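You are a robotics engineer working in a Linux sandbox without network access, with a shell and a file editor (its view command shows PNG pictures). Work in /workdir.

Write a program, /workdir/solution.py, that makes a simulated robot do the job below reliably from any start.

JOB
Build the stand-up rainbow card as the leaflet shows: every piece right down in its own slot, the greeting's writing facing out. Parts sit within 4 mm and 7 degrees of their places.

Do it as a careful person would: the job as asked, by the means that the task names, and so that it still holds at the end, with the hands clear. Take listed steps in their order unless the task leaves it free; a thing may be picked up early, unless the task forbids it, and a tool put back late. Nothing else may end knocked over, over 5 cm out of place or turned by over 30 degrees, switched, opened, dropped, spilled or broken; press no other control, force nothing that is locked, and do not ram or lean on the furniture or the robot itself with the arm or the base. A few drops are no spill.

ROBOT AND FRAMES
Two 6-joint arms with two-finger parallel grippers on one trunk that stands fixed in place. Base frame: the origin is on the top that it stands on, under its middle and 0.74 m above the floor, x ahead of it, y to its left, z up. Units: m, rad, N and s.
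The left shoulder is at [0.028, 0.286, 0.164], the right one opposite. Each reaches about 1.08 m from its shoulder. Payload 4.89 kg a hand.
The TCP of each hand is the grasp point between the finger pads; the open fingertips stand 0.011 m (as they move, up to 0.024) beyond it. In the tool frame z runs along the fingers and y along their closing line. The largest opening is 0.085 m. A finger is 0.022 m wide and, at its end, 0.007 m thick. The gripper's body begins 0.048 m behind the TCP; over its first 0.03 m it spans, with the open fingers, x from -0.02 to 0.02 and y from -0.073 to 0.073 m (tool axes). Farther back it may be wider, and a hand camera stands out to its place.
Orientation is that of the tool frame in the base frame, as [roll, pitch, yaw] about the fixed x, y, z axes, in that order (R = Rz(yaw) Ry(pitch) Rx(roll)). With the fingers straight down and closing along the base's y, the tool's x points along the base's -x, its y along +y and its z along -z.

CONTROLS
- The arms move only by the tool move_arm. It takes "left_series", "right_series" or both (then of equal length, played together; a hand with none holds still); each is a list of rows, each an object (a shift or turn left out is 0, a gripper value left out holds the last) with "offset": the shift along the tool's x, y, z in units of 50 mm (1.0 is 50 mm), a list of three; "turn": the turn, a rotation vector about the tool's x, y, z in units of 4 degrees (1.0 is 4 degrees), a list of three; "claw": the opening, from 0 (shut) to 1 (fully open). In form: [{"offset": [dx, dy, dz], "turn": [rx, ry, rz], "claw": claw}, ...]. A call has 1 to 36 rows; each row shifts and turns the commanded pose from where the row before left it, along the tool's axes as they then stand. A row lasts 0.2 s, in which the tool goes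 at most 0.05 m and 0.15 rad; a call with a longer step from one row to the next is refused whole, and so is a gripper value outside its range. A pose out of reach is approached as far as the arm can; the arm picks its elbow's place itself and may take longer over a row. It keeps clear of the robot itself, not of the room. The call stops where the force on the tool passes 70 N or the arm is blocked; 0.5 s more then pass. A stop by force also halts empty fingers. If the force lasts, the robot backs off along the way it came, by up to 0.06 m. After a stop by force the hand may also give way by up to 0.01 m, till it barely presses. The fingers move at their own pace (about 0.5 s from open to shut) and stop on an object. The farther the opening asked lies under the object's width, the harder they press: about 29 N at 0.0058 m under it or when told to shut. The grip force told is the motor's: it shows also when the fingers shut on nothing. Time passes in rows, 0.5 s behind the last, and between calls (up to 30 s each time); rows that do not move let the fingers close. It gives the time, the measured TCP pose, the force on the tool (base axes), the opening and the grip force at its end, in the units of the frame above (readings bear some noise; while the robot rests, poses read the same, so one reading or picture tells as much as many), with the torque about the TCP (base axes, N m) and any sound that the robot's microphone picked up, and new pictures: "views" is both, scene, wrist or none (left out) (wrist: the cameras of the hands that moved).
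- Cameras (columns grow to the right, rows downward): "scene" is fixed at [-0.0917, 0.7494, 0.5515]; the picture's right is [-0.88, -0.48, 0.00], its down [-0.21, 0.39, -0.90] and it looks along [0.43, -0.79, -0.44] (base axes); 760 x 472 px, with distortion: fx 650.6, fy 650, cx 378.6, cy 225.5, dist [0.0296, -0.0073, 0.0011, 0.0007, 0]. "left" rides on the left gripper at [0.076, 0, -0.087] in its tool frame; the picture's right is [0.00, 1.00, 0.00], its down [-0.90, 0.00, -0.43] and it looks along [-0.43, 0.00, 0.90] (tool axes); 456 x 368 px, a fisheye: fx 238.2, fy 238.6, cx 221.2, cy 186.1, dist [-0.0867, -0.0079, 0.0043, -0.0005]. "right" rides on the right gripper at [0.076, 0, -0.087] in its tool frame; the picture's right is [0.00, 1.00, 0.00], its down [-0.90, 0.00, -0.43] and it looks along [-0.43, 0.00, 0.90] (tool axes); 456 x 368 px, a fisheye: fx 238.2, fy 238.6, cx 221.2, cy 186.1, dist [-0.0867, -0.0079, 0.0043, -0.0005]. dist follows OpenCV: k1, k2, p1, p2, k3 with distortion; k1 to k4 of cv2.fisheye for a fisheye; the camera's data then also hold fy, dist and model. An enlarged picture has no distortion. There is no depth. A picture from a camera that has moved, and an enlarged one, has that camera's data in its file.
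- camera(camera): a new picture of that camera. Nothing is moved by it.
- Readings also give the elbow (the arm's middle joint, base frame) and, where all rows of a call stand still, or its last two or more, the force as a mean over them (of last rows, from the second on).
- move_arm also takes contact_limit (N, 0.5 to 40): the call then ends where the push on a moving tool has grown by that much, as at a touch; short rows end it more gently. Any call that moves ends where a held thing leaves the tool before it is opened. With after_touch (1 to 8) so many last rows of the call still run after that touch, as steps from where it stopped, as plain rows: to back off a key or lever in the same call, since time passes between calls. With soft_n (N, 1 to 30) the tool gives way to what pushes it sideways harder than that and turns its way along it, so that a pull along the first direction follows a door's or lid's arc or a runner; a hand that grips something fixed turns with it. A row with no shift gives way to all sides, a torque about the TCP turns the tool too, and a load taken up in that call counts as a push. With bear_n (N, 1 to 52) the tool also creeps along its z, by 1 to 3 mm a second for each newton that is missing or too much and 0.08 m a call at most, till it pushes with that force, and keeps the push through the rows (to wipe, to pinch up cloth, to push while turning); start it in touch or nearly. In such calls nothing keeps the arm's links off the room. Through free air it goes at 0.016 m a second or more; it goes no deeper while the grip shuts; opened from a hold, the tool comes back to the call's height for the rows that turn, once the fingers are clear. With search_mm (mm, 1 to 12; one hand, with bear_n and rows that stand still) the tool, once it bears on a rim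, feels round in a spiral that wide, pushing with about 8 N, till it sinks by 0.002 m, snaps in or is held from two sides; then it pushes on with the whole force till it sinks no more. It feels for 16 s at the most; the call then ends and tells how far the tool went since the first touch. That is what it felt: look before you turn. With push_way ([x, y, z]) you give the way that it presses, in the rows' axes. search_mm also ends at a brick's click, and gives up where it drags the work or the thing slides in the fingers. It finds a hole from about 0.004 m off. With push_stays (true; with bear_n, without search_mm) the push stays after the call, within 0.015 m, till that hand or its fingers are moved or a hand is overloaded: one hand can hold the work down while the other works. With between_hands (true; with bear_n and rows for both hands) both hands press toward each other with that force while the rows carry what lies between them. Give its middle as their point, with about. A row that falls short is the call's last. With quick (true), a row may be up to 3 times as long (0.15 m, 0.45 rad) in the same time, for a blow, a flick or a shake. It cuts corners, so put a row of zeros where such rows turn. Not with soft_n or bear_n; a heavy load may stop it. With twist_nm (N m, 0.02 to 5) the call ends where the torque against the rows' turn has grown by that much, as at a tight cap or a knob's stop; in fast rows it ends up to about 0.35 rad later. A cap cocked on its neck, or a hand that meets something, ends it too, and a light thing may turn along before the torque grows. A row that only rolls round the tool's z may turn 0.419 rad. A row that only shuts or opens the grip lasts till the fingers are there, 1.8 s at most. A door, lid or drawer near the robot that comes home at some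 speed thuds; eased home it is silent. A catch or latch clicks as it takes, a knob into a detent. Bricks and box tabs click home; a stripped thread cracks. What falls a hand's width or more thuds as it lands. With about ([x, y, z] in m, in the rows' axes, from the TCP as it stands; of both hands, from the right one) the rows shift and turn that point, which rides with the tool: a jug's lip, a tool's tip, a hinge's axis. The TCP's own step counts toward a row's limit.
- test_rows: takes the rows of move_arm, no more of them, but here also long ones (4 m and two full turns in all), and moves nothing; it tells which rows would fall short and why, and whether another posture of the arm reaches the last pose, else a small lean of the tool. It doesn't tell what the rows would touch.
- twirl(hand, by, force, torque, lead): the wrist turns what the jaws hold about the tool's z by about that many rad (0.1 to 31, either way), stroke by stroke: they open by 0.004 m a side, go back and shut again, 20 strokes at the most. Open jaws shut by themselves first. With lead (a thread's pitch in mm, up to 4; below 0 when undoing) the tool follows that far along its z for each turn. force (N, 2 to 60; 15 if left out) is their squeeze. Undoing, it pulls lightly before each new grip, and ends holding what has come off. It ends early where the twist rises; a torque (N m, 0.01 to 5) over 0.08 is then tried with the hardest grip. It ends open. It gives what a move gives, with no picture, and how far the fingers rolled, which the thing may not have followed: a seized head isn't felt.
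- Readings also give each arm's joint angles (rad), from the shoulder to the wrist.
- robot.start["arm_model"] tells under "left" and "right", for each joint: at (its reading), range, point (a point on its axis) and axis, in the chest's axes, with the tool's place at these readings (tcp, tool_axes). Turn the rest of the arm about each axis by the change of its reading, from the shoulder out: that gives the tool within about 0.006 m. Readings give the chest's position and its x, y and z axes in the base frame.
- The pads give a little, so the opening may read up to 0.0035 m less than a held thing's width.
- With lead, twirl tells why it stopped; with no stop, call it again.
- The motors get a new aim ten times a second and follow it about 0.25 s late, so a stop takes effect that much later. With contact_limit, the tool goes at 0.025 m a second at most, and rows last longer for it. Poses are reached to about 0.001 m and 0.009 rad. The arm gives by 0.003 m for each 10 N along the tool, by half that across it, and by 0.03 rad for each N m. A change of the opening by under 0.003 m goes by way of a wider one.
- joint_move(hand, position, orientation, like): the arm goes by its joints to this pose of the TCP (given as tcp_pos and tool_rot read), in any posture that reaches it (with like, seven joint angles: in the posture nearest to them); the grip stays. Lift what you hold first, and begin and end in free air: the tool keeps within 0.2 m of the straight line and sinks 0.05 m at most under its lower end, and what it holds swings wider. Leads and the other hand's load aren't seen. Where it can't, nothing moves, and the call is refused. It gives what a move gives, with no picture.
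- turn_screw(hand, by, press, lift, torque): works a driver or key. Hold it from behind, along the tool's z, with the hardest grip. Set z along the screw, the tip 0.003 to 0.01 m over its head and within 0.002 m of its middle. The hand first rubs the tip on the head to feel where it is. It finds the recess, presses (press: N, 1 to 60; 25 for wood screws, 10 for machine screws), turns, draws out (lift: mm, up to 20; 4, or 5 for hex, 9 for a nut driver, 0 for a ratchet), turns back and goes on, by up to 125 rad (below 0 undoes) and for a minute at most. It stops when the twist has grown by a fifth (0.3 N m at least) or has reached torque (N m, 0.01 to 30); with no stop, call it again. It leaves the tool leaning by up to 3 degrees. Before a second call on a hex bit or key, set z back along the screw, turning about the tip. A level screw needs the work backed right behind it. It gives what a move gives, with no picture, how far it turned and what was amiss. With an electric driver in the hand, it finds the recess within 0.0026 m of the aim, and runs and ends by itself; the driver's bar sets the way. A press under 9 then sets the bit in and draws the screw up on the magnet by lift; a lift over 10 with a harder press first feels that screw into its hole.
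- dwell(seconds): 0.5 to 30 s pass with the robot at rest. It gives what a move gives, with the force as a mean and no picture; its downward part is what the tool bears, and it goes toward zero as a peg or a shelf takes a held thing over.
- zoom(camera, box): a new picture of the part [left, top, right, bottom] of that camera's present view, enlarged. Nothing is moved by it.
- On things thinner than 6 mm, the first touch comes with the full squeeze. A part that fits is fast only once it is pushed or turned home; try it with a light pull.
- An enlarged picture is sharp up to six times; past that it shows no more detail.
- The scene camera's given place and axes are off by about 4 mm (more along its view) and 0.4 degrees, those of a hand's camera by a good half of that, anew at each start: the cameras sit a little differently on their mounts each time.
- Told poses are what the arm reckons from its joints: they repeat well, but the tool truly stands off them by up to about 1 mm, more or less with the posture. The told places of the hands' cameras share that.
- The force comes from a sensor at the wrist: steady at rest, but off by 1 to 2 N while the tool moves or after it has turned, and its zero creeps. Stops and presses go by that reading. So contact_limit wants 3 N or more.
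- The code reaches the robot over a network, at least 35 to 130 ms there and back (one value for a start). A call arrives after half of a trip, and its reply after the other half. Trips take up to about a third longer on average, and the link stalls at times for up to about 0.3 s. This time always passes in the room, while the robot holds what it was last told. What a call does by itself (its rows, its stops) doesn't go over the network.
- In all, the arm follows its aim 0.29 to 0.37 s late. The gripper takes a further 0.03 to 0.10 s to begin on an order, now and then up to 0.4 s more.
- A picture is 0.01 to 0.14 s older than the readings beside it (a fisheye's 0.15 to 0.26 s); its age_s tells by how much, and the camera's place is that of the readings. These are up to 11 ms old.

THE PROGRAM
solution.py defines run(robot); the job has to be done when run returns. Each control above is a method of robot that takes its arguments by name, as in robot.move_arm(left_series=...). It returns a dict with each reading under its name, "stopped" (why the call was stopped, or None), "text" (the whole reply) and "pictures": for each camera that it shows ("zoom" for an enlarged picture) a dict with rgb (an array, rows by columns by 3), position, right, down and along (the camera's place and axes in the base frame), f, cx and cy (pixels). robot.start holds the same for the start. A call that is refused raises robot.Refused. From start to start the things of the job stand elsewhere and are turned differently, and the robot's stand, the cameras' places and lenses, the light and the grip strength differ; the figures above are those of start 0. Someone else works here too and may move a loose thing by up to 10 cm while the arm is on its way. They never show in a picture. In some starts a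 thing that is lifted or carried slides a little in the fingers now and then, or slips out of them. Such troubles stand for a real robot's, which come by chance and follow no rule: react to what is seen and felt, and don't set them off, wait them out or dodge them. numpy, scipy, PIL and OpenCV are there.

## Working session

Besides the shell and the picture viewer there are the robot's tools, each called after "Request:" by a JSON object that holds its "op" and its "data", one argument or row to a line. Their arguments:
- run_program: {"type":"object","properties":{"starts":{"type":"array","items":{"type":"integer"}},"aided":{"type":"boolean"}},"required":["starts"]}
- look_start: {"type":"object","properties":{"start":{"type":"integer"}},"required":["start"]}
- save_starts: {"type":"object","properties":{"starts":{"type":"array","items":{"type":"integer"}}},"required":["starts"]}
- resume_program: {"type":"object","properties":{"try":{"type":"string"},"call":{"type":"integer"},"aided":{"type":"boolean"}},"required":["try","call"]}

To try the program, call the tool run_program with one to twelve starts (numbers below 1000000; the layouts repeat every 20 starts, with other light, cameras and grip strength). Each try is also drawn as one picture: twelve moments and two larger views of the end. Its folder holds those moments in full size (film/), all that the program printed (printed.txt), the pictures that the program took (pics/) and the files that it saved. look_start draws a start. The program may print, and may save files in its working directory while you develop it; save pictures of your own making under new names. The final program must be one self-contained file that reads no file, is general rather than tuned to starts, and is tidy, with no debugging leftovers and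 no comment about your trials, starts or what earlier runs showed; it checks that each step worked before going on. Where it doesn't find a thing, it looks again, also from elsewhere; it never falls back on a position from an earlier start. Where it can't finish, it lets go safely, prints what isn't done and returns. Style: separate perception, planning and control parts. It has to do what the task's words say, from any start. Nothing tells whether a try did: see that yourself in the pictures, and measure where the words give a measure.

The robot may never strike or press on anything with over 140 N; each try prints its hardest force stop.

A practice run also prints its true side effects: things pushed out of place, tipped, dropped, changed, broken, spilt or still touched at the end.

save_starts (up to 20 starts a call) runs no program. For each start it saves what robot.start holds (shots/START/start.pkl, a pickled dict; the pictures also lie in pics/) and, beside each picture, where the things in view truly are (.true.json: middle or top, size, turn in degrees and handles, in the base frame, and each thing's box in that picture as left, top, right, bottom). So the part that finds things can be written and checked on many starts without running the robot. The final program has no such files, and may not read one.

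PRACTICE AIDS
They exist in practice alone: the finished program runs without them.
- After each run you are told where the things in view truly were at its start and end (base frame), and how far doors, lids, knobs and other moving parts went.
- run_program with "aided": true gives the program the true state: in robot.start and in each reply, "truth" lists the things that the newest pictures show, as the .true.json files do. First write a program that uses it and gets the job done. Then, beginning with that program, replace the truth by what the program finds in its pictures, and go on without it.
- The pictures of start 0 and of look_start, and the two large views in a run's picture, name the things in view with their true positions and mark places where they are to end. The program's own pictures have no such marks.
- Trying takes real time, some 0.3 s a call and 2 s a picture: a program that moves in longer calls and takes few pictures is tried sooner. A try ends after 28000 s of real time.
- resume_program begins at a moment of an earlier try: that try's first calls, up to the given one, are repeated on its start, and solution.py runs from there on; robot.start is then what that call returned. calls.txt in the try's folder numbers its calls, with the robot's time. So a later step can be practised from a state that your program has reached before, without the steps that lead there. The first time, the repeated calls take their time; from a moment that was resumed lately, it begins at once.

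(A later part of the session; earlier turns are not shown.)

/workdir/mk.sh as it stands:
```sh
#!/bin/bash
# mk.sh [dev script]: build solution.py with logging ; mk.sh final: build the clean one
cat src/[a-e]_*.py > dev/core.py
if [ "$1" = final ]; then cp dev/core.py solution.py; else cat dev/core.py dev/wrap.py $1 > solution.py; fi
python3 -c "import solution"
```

Request:
{"op": "run_program", "data": {
  "starts": [203,209,216,217,2321,3322,39,55,19338,23342],
  "aided": true
}}

```text
start 203: the program ran to its end; ended at 761 s after 422 calls; force stops 0; side effects: none; picture: runs/033_start203/film.png
truly, at the start (base frame, m): slotted card base middle [0.195, 0.027, 0.01], turned 72.0 degrees; greeting banner middle [0.206, -0.204, 0.024], turned -93.0 degrees; paper cloud middle [0.261, -0.16, 0.03], turned -93.0 degrees; paper cloud middle [0.256, -0.253, 0.03], turned -93.0 degrees; purple rainbow arch middle [0.188, 0.335, 0.034], turned -95.0 degrees; blue rainbow arch middle [0.222, 0.332, 0.04], turned -95.0 degrees; green rainbow arch middle [0.256, 0.329, 0.046], turned -95.0 degrees; yellow rainbow arch middle [0.29, 0.326, 0.052], turned -95.0 degrees; orange rainbow arch middle [0.324, 0.323, 0.058], turned -95.0 degrees; red rainbow arch middle [0.358, 0.32, 0.064], turned -95.0 degrees; pink paper balloon middle [0.317, -0.167, 0.071], turned -93.0 degrees; teal paper balloon middle [0.311, -0.251, 0.083], turned -93.0 degrees; purple paper balloon middle [0.371, -0.253, 0.086], turned -93.0 degrees; paper sun middle [0.376, -0.173, 0.083], turned -93.0 degrees; sky panel middle [0.39, 0.317, 0.09], turned -95.0 degrees; rainbow card leaflet middle [0.54, 0.074, 0.133], turned -89.0 degrees
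truly, at the end (base frame, m): slotted card base middle [0.198, 0.027, 0.01], turned 72.0 degrees; greeting banner middle [0.257, 0.008, 0.024], turned 72.0 degrees; paper cloud middle [0.222, -0.054, 0.03], turned 72.0 degrees; paper cloud middle [0.266, 0.078, 0.03], turned 72.0 degrees; purple rainbow arch middle [0.231, 0.016, 0.034], turned 72.0 degrees; blue rainbow arch middle [0.218, 0.02, 0.04], turned 72.0 degrees; green rainbow arch middle [0.206, 0.025, 0.046], turned 72.0 degrees; yellow rainbow arch middle [0.194, 0.029, 0.052], turned 72.0 degrees; orange rainbow arch middle [0.181, 0.034, 0.058], turned 72.0 degrees; red rainbow arch middle [0.168, 0.037, 0.064], turned 72.0 degrees; pink paper balloon middle [0.182, 0.12, 0.071], turned 72.0 degrees; teal paper balloon middle [0.171, 0.089, 0.083], turned 72.0 degrees; purple paper balloon middle [0.152, 0.034, 0.086], turned 72.0 degrees; paper sun middle [0.134, -0.023, 0.083], turned 72.0 degrees; sky panel middle [0.139, 0.047, 0.09], turned 72.0 degrees; wide drying rack middle [0.29, 0.326, 0.01], turned -95.0 degrees
The card is built.

start 209: the program ran to its end; ended at 871 s after 489 calls; force stops 0; side effects: none; picture: runs/033_start209/film.png
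truly, at the start (base frame, m): slotted card base middle [0.372, -0.032, 0.01], turned 95.0 degrees; greeting banner middle [0.269, -0.258, 0.024], turned -86.0 degrees; paper cloud middle [0.319, -0.208, 0.03], turned -86.0 degrees; paper cloud middle [0.324, -0.302, 0.03], turned -86.0 degrees; purple rainbow arch middle [0.238, 0.217, 0.034], turned -82.0 degrees; blue rainbow arch middle [0.272, 0.222, 0.04], turned -82.0 degrees; green rainbow arch middle [0.306, 0.226, 0.046], turned -82.0 degrees; yellow rainbow arch middle [0.339, 0.231, 0.052], turned -82.0 degrees; orange rainbow arch middle [0.373, 0.236, 0.058], turned -82.0 degrees; red rainbow arch middle [0.407, 0.241, 0.064], turned -82.0 degrees; pink paper balloon middle [0.375, -0.21, 0.071], turned -86.0 degrees; teal paper balloon middle [0.379, -0.294, 0.083], turned -86.0 degrees; purple paper balloon middle [0.439, -0.288, 0.086], turned -86.0 degrees; paper sun middle [0.434, -0.208, 0.083], turned -86.0 degrees; sky panel middle [0.439, 0.246, 0.09], turned -82.0 degrees; rainbow card leaflet middle [0.607, -0.015, 0.133], turned -89.0 degrees
truly, at the end (base frame, m): slotted card base middle [0.374, -0.032, 0.01], turned 94.0 degrees; greeting banner middle [0.437, -0.027, 0.024], turned 94.0 degrees; paper cloud middle [0.428, -0.098, 0.03], turned 94.0 degrees; paper cloud middle [0.418, 0.04, 0.03], turned 94.0 degrees; purple rainbow arch middle [0.409, -0.03, 0.034], turned 94.0 degrees; blue rainbow arch middle [0.396, -0.031, 0.04], turned 94.0 degrees; green rainbow arch middle [0.383, -0.032, 0.046], turned 94.0 degrees; yellow rainbow arch middle [0.371, -0.033, 0.052], turned 94.0 degrees; orange rainbow arch middle [0.359, -0.033, 0.058], turned 94.0 degrees; red rainbow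 arch middle [0.343, -0.034, 0.064], turned 94.0 degrees; pink paper balloon middle [0.324, 0.047, 0.071], turned 94.0 degrees; teal paper balloon middle [0.326, 0.015, 0.083], turned 94.0 degrees; purple paper balloon middle [0.33, -0.043, 0.086], turned 94.0 degrees; paper sun middle [0.335, -0.103, 0.083], turned 94.0 degrees; sky panel middle [0.315, -0.037, 0.09], turned 94.0 degrees; narrow drying rack middle [0.354, -0.253, 0.01], turned -87.0 degrees
The sky panel: it slipped out of the fingers.
The card is built.

start 216: the program ran to its end; ended at 688 s after 404 calls; force stops 0; side effects: none; picture: runs/033_start216/film.png
truly, at the start (base frame, m): slotted card base middle [0.311, -0.032, 0.01], turned 4.0 degrees; greeting banner middle [0.266, -0.262, 0.024], turned -87.0 degrees; paper cloud middle [0.316, -0.213, 0.03], turned -87.0 degrees; paper cloud middle [0.32, -0.307, 0.03], turned -87.0 degrees; purple rainbow arch middle [0.238, 0.238, 0.034], turned -88.0 degrees; blue rainbow arch middle [0.272, 0.239, 0.04], turned -88.0 degrees; green rainbow arch middle [0.306, 0.24, 0.046], turned -88.0 degrees; yellow rainbow arch middle [0.34, 0.241, 0.052], turned -88.0 degrees; orange rainbow arch middle [0.374, 0.242, 0.058], turned -88.0 degrees; red rainbow arch middle [0.408, 0.243, 0.064], turned -88.0 degrees; pink paper balloon middle [0.373, -0.215, 0.071], turned -87.0 degrees; teal paper balloon middle [0.375, -0.299, 0.083], turned -87.0 degrees; purple paper balloon middle [0.435, -0.294, 0.086], turned -87.0 degrees; paper sun middle [0.431, -0.214, 0.083], turned -87.0 degrees; sky panel middle [0.441, 0.244, 0.09], turned -88.0 degrees; rainbow card leaflet middle [0.602, 0.074, 0.133], turned -87.0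 degrees
truly, at the end (base frame, m): slotted card base middle [0.31, -0.033, 0.01], turned 4.0 degrees; greeting banner middle [0.315, -0.095, 0.024], turned 4.0 degrees; paper cloud middle [0.245, -0.087, 0.03], turned 4.0 degrees; paper cloud middle [0.382, -0.076, 0.03], turned 4.0 degrees; purple rainbow arch middle [0.312, -0.067, 0.034], turned 4.0 degrees; blue rainbow arch middle [0.312, -0.054, 0.04], turned 4.0 degrees; green rainbow arch middle [0.31, -0.042, 0.046], turned 4.0 degrees; yellow rainbow arch middle [0.309, -0.029, 0.052], turned 4.0 degrees; orange rainbow arch middle [0.308, -0.016, 0.058], turned 4.0 degrees; red rainbow arch middle [0.307, -0.001, 0.064], turned 4.0 degrees; pink paper balloon middle [0.389, 0.019, 0.071], turned 4.0 degrees; teal paper balloon middle [0.356, 0.014, 0.083], turned 4.0 degrees; purple paper balloon middle [0.299, 0.011, 0.086], turned 4.0 degrees; paper sun middle [0.238, 0.007, 0.083], turned 4.0 degrees; sky panel middle [0.305, 0.026, 0.09], turned 4.0 degrees; narrow drying rack middle [0.351, -0.258, 0.01], turned -87.0 degrees
The card is built.

start 217: the program ran to its end; ended at 814 s after 446 calls; force stops 0; side effects: none; picture: runs/033_start217/film.png
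truly, at the start (base frame, m): slotted card base middle [0.204, -0.004, 0.01], turned 81.0 degrees; greeting banner middle [0.26, -0.252, 0.024], turned -90.0 degrees; paper cloud middle [0.312, -0.205, 0.03], turned -90.0 degrees; paper cloud middle [0.312, -0.299, 0.03], turned -90.0 degrees; purple rainbow arch middle [0.238, 0.263, 0.034], turned -87.0 degrees; blue rainbow arch middle [0.272, 0.265, 0.04], turned -87.0 degrees; green rainbow arch middle [0.306, 0.267, 0.046], turned -87.0 degrees; yellow rainbow arch middle [0.34, 0.269, 0.052], turned -87.0 degrees; orange rainbow arch middle [0.374, 0.27, 0.058], turned -87.0 degrees; red rainbow arch middle [0.408, 0.272, 0.064], turned -87.0 degrees; pink paper balloon middle [0.368, -0.21, 0.071], turned -90.0 degrees; teal paper balloon middle [0.367, -0.294, 0.083], turned -90.0 degrees; purple paper balloon middle [0.427, -0.292, 0.086], turned -90.0 degrees; paper sun middle [0.427, -0.212, 0.083], turned -90.0 degrees; sky panel middle [0.44, 0.274, 0.09], turned -87.0 degrees; rainbow card leaflet middle [0.589, -0.055, 0.133], turned -86.0 degrees
truly, at the end (base frame, m): slotted card base middle [0.206, -0.005, 0.01], turned 81.0 degrees; greeting banner middle [0.269, -0.015, 0.024], turned 81.0 degrees; paper cloud middle [0.245, -0.081, 0.03], turned 81.0 degrees; paper cloud middle [0.265, 0.056, 0.03], turned 81.0 degrees; purple rainbow arch middle [0.241, -0.01, 0.034], turned 81.0 degrees; blue rainbow arch middle [0.228, -0.009, 0.04], turned 81.0 degrees; green rainbow arch middle [0.215, -0.007, 0.046], turned 81.0 degrees; yellow rainbow arch middle [0.202, -0.005, 0.052], turned 81.0 degrees; orange rainbow arch middle [0.189, -0.003, 0.058], turned 81.0 degrees; red rainbow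 arch middle [0.178, -0.001, 0.064], turned 81.0 degrees; pink paper balloon middle [0.173, 0.084, 0.071], turned 81.0 degrees; teal paper balloon middle [0.169, 0.051, 0.083], turned 81.0 degrees; purple paper balloon middle [0.161, -0.007, 0.086], turned 82.0 degrees; paper sun middle [0.152, -0.066, 0.083], turned 81.0 degrees; sky panel middle [0.147, 0.003, 0.09], turned 81.0 degrees; wide drying rack middle [0.34, 0.269, 0.01], turned -87.0 degrees
The green arch: it slipped out of the fingers.
The card is built.

start 2321: the program ran to its end; ended at 777 s after 422 calls; force stops 0; side effects: none; picture: runs/033_start2321/film.png
truly, at the start (base frame, m): slotted card base middle [0.308, 0.114, 0.01], turned 80.0 degrees; greeting banner middle [0.21, -0.144, 0.024], turned -91.0 degrees; paper cloud middle [0.263, -0.098, 0.03], turned -91.0 degrees; paper cloud middle [0.261, -0.192, 0.03], turned -91.0 degrees; purple rainbow arch middle [0.193, 0.387, 0.034], turned -80.0 degrees; blue rainbow arch middle [0.226, 0.393, 0.04], turned -80.0 degrees; green rainbow arch middle [0.26, 0.398, 0.046], turned -80.0 degrees; yellow rainbow arch middle [0.293, 0.404, 0.052], turned -80.0 degrees; orange rainbow arch middle [0.327, 0.41, 0.058], turned -80.0 degrees; red rainbow arch middle [0.36, 0.416, 0.064], turned -80.0 degrees; pink paper balloon middle [0.319, -0.104, 0.071], turned -91.0 degrees; teal paper balloon middle [0.316, -0.188, 0.083], turned -91.0 degrees; purple paper balloon middle [0.376, -0.187, 0.086], turned -91.0 degrees; paper sun middle [0.378, -0.107, 0.083], turned -91.0 degrees; sky panel middle [0.393, 0.421, 0.09], turned -80.0 degrees; rainbow card leaflet middle [0.546, 0.123, 0.133], turned -89.0 degrees
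truly, at the end (base frame, m): slotted card base middle [0.312, 0.113, 0.01], turned 79.0 degrees; greeting banner middle [0.374, 0.101, 0.024], turned 79.0 degrees; paper cloud middle [0.347, 0.036, 0.03], turned 79.0 degrees; paper cloud middle [0.373, 0.172, 0.03], turned 79.0 degrees; purple rainbow arch middle [0.346, 0.107, 0.034], turned 79.0 degrees; blue rainbow arch middle [0.333, 0.109, 0.04], turned 79.0 degrees; green rainbow arch middle [0.321, 0.111, 0.046], turned 79.0 degrees; yellow rainbow arch middle [0.308, 0.113, 0.052], turned 79.0 degrees; orange rainbow arch middle [0.296, 0.116, 0.058], turned 79.0 degrees; red rainbow arch middle [0.281, 0.119, 0.064], turned 79.0 degrees; pink paper balloon middle [0.284, 0.203, 0.071], turned 79.0 degrees; teal paper balloon middle [0.277, 0.17, 0.083], turned 79.0 degrees; purple paper balloon middle [0.265, 0.114, 0.086], turned 79.0 degrees; paper sun middle [0.255, 0.055, 0.083], turned 79.0 degrees; sky panel middle [0.253, 0.125, 0.09], turned 79.0 degrees; rainbow card leaflet middle [0.546, 0.123, 0.133], turned -89.0 degrees
The card is built.

start 3322: the program ran to its end; ended at 865 s after 485 calls; force stops 0; side effects: none; picture: runs/033_start3322/film.png
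truly, at the start (base frame, m): slotted card base middle [0.212, 0.085, 0.01], turned 4.0 degrees; greeting banner middle [0.263, -0.202, 0.024], turned -91.0 degrees; paper cloud middle [0.316, -0.156, 0.03], turned -91.0 degrees; paper cloud middle [0.315, -0.25, 0.03], turned -91.0 degrees; purple rainbow arch middle [0.238, 0.31, 0.034], turned -90.0 degrees; blue rainbow arch middle [0.272, 0.31, 0.04], turned -90.0 degrees; green rainbow arch middle [0.306, 0.31, 0.046], turned -90.0 degrees; yellow rainbow arch middle [0.34, 0.31, 0.052], turned -90.0 degrees; orange rainbow arch middle [0.374, 0.31, 0.058], turned -90.0 degrees; red rainbow arch middle [0.408, 0.31, 0.064], turned -90.0 degrees; pink paper balloon middle [0.372, -0.161, 0.071], turned -91.0 degrees; teal paper balloon middle [0.37, -0.245, 0.083], turned -91.0 degrees; purple paper balloon middle [0.43, -0.244, 0.086], turned -91.0 degrees; paper sun middle [0.431, -0.164, 0.083], turned -91.0 degrees; sky panel middle [0.441, 0.31, 0.09], turned -90.0 degrees; wide drying rack middle [0.34, 0.31, 0.01], turned -90.0 degrees
truly, at the end (base frame, m): slotted card base middle [0.212, 0.083, 0.01], turned 4.0 degrees; greeting banner middle [0.216, 0.02, 0.024], turned 4.0 degrees; paper cloud middle [0.146, 0.03, 0.03], turned 4.0 degrees; paper cloud middle [0.284, 0.039, 0.03], turned 4.0 degrees; purple rainbow arch middle [0.215, 0.048, 0.034], turned 4.0 degrees; blue rainbow arch middle [0.213, 0.061, 0.04], turned 4.0 degrees; green rainbow arch middle [0.213, 0.074, 0.046], turned 4.0 degrees; yellow rainbow arch middle [0.211, 0.088, 0.052], turned 4.0 degrees; orange rainbow arch middle [0.211, 0.101, 0.058], turned 4.0 degrees; red rainbow arch middle [0.21, 0.114, 0.064],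 turned 4.0 degrees; pink paper balloon middle [0.291, 0.134, 0.071], turned 4.0 degrees; teal paper balloon middle [0.259, 0.131, 0.083], turned 4.0 degrees; purple paper balloon middle [0.201, 0.127, 0.086], turned 4.0 degrees; paper sun middle [0.142, 0.124, 0.083], turned 4.0 degrees; sky panel middle [0.208, 0.142, 0.09], turned 4.0 degrees; wide drying rack middle [0.34, 0.31, 0.01], turned -90.0 degrees
The purple balloon: it slipped out of the fingers.
The purple balloon: the fingers met something.
The card is built.

start 39: the program ran to its end; ended at 687 s after 392 calls; force stops 0; side effects: none; picture: runs/033_start39/film.png
truly, at the start (base frame, m): slotted card base middle [0.314, 0.105, 0.01], turned 56.0 degrees; greeting banner middle [0.255, -0.145, 0.024], turned -91.0 degrees; paper cloud middle [0.307, -0.099, 0.03], turned -91.0 degrees; paper cloud middle [0.306, -0.192, 0.03], turned -91.0 degrees; purple rainbow arch middle [0.238, 0.36, 0.034], turned -90.0 degrees; blue rainbow arch middle [0.272, 0.36, 0.04], turned -90.0 degrees; green rainbow arch middle [0.306, 0.36, 0.046], turned -90.0 degrees; yellow rainbow arch middle [0.34, 0.36, 0.052], turned -90.0 degrees; orange rainbow arch middle [0.374, 0.36, 0.058], turned -90.0 degrees; red rainbow arch middle [0.408, 0.36, 0.064], turned -90.0 degrees; pink paper balloon middle [0.364, -0.104, 0.071], turned -91.0 degrees; teal paper balloon middle [0.361, -0.188, 0.083], turned -91.0 degrees; purple paper balloon middle [0.421, -0.187, 0.086], turned -91.0 degrees; paper sun middle [0.423, -0.107, 0.083], turned -91.0 degrees; sky panel middle [0.441, 0.36, 0.09], turned -90.0 degrees; rainbow card leaflet middle [0.579, 0.062, 0.133], turned -92.0 degrees
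truly, at the end (base frame, m): slotted card base middle [0.314, 0.105, 0.01], turned 56.0 degrees; greeting banner middle [0.366, 0.07, 0.024], turned 56.0 degrees; paper cloud middle [0.316, 0.021, 0.03], turned 56.0 degrees; paper cloud middle [0.393, 0.135, 0.03], turned 56.0 degrees; purple rainbow arch middle [0.343, 0.085, 0.034], turned 56.0 degrees; blue rainbow arch middle [0.332, 0.093, 0.04], turned 56.0 degrees; green rainbow arch middle [0.322, 0.1, 0.046], turned 56.0 degrees; yellow rainbow arch middle [0.31, 0.108, 0.052], turned 56.0 degrees; orange rainbow arch middle [0.301, 0.114, 0.058], turned 56.0 degrees; red rainbow arch middle [0.288, 0.122, 0.064], turned 56.0 degrees; pink paper balloon middle [0.323, 0.198, 0.071], turned 56.0 degrees; teal paper balloon middle [0.305, 0.171, 0.083], turned 56.0 degrees; purple paper balloon middle [0.271, 0.124, 0.086], turned 56.0 degrees; paper sun middle [0.238, 0.074, 0.083], turned 56.0 degrees; sky panel middle [0.264, 0.138, 0.09], turned 56.0 degrees; wide drying rack middle [0.34, 0.36, 0.01], turned -90.0 degrees
The card is built.

start 55: the program ran to its end; ended at 726 s after 424 calls; force stops 0; side effects: none; picture: runs/033_start55/film.png
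truly, at the start (base frame, m): slotted card base middle [0.148, 0.212, 0.01], turned -136.0 degrees; greeting banner middle [0.255, -0.045, 0.024], turned -90.0 degrees; paper cloud middle [0.307, 0.002, 0.03], turned -90.0 degrees; paper cloud middle [0.307, -0.092, 0.03], turned -90.0 degrees; purple rainbow arch middle [0.238, 0.46, 0.034], turned -90.0 degrees; blue rainbow arch middle [0.272, 0.46, 0.04], turned -90.0 degrees; green rainbow arch middle [0.306, 0.46, 0.046], turned -90.0 degrees; yellow rainbow arch middle [0.34, 0.46, 0.052], turned -90.0 degrees; orange rainbow arch middle [0.374, 0.46, 0.058], turned -90.0 degrees; red rainbow arch middle [0.408, 0.46, 0.064], turned -90.0 degrees; pink paper balloon middle [0.364, -0.003, 0.071], turned -90.0 degrees; teal paper balloon middle [0.363, -0.087, 0.083], turned -90.0 degrees; purple paper balloon middle [0.422, -0.085, 0.086], turned -90.0 degrees; paper sun middle [0.422, -0.005, 0.083], turned -90.0 degrees; sky panel middle [0.441, 0.46, 0.09], turned -90.0 degrees; narrow drying rack middle [0.34, -0.045, 0.01], turned -90.0 degrees
truly, at the end (base frame, m): slotted card base middle [0.145, 0.215, 0.01], turned -134.0 degrees; greeting banner middle [0.1, 0.26, 0.024], turned -134.0 degrees; paper cloud middle [0.158, 0.299, 0.03], turned -134.0 degrees; paper cloud middle [0.062, 0.201, 0.03], turned -134.0 degrees; purple rainbow arch middle [0.12, 0.24, 0.034], turned -134.0 degrees; blue rainbow arch middle [0.129, 0.231, 0.04], turned -134.0 degrees; green rainbow arch middle [0.139, 0.222, 0.046], turned -134.0 degrees; yellow rainbow arch middle [0.148, 0.213, 0.052], turned -134.0 degrees; orange rainbow arch middle [0.156, 0.204, 0.058], turned -134.0 degrees; red rainbow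 arch middle [0.167, 0.193, 0.064], turned -134.0 degrees; pink paper balloon middle [0.119, 0.125, 0.071], turned -134.0 degrees; teal paper balloon middle [0.144, 0.147, 0.083], turned -134.0 degrees; purple paper balloon middle [0.182, 0.191, 0.086], turned -134.0 degrees; paper sun middle [0.225, 0.233, 0.083], turned -134.0 degrees; sky panel middle [0.187, 0.174, 0.09], turned -134.0 degrees; rainbow card leaflet middle [0.584, 0.191, 0.133], turned -88.0 degrees
The orange arch: the hand does not get over it.
The card is built.

start 19338: the program ran to its end; ended at 888 s after 509 calls; force stops 0; side effects: none; picture: runs/033_start19338/film.png
truly, at the start (base frame, m): slotted card base middle [0.331, 0.13, 0.01], turned -8.0 degrees; greeting banner middle [0.265, -0.133, 0.024], turned -90.0 degrees; paper cloud middle [0.317, -0.086, 0.03], turned -90.0 degrees; paper cloud middle [0.318, -0.18, 0.03], turned -90.0 degrees; purple rainbow arch middle [0.239, 0.422, 0.034], turned -88.0 degrees; blue rainbow arch middle [0.273, 0.424, 0.04], turned -88.0 degrees; green rainbow arch middle [0.307, 0.425, 0.046], turned -88.0 degrees; yellow rainbow arch middle [0.341, 0.426, 0.052], turned -88.0 degrees; orange rainbow arch middle [0.375, 0.427, 0.058], turned -88.0 degrees; red rainbow arch middle [0.409, 0.428, 0.064], turned -88.0 degrees; pink paper balloon middle [0.374, -0.09, 0.071], turned -90.0 degrees; teal paper balloon middle [0.373, -0.174, 0.083], turned -90.0 degrees; purple paper balloon middle [0.433, -0.172, 0.086], turned -90.0 degrees; paper sun middle [0.433, -0.092, 0.083], turned -90.0 degrees; sky panel middle [0.442, 0.43, 0.09], turned -88.0 degrees; rainbow card leaflet middle [0.607, 0.097, 0.133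], turned -93.0 degrees
truly, at the end (base frame, m): slotted card base middle [0.331, 0.129, 0.01], turned -9.0 degrees; greeting banner middle [0.321, 0.066, 0.024], turned -9.0 degrees; paper cloud middle [0.255, 0.09, 0.03], turned -9.0 degrees; paper cloud middle [0.392, 0.07, 0.03], turned -9.0 degrees; purple rainbow arch middle [0.326, 0.094, 0.034], turned -9.0 degrees; blue rainbow arch middle [0.327, 0.107, 0.04], turned -9.0 degrees; green rainbow arch middle [0.329, 0.12, 0.046], turned -9.0 degrees; yellow rainbow arch middle [0.331, 0.133, 0.052], turned -9.0 degrees; orange rainbow arch middle [0.334, 0.144, 0.058], turned -9.0 degrees; red rainbow arch middle [0.335, 0.157, 0.064], turned -9.0 degrees; pink paper balloon middle [0.42, 0.162, 0.071], turned -9.0 degrees; teal paper balloon middle [0.387, 0.166, 0.083], turned -9.0 degrees; purple paper balloon middle [0.33, 0.174, 0.086], turned -8.0 degrees; paper sun middle [0.27, 0.183, 0.083], turned -9.0 degrees; sky panel middle [0.34, 0.188, 0.09], turned -9.0 degrees; wide drying rack middle [0.341, 0.426, 0.01], turned -88.0 degrees
The yellow arch: it slipped out of the fingers.
The card is built.

start 23342: the program ran to its end; ended at 938 s after 531 calls; force stops 0; side effects: none; picture: runs/033_start23342/film.png
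truly, at the start (base frame, m): slotted card base middle [0.212, 0.085, 0.01], turned 4.0 degrees; greeting banner middle [0.263, -0.202, 0.024], turned -91.0 degrees; paper cloud middle [0.316, -0.156, 0.03], turned -91.0 degrees; paper cloud middle [0.315, -0.25, 0.03], turned -91.0 degrees; purple rainbow arch middle [0.238, 0.31, 0.034], turned -90.0 degrees; blue rainbow arch middle [0.272, 0.31, 0.04], turned -90.0 degrees; green rainbow arch middle [0.306, 0.31, 0.046], turned -90.0 degrees; yellow rainbow arch middle [0.34, 0.31, 0.052], turned -90.0 degrees; orange rainbow arch middle [0.374, 0.31, 0.058], turned -90.0 degrees; red rainbow arch middle [0.408, 0.31, 0.064], turned -90.0 degrees; pink paper balloon middle [0.372, -0.161, 0.071], turned -91.0 degrees; teal paper balloon middle [0.37, -0.245, 0.083], turned -91.0 degrees; purple paper balloon middle [0.43, -0.244, 0.086], turned -91.0 degrees; paper sun middle [0.431, -0.164, 0.083], turned -91.0 degrees; sky panel middle [0.441, 0.31, 0.09], turned -90.0 degrees; rainbow card leaflet middle [0.594, 0.098, 0.133], turned -88.0 degrees
truly, at the end (base frame, m): slotted card base middle [0.212, 0.082, 0.01], turned 3.0 degrees; greeting banner middle [0.215, 0.019, 0.024], turned 3.0 degrees; paper cloud middle [0.146, 0.029, 0.03], turned 3.0 degrees; paper cloud middle [0.284, 0.037, 0.03], turned 3.0 degrees; purple rainbow arch middle [0.214, 0.047, 0.034], turned 3.0 degrees; blue rainbow arch middle [0.214, 0.06, 0.04], turned 3.0 degrees; green rainbow arch middle [0.213, 0.073, 0.046], turned 3.0 degrees; yellow rainbow arch middle [0.212, 0.086, 0.052], turned 3.0 degrees; orange rainbow arch middle [0.211, 0.098, 0.058], turned 3.0 degrees; red rainbow arch middle [0.21, 0.113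, 0.064], turned 3.0 degrees; pink paper balloon middle [0.293, 0.131, 0.071], turned 3.0 degrees; teal paper balloon middle [0.26, 0.13, 0.083], turned 3.0 degrees; purple paper balloon middle [0.202, 0.126, 0.086], turned 3.0 degrees; paper sun middle [0.142, 0.123, 0.083], turned 3.0 degrees; sky panel middle [0.209, 0.142, 0.09], turned 3.0 degrees; wide drying rack middle [0.34, 0.31, 0.01], turned -90.0 degrees
The teal balloon: it slipped out of the fingers.
The card is built.
```

```bash
cd /workdir && ./mk.sh final && cmp solution.py dev/final_032.py && echo SAME; wc solution.py; grep -n "open(\|np.save\|imwrite\|pickle\|truth" solution.py | head
```

```text
SAME
 1906 11147 92679 solution.py
```

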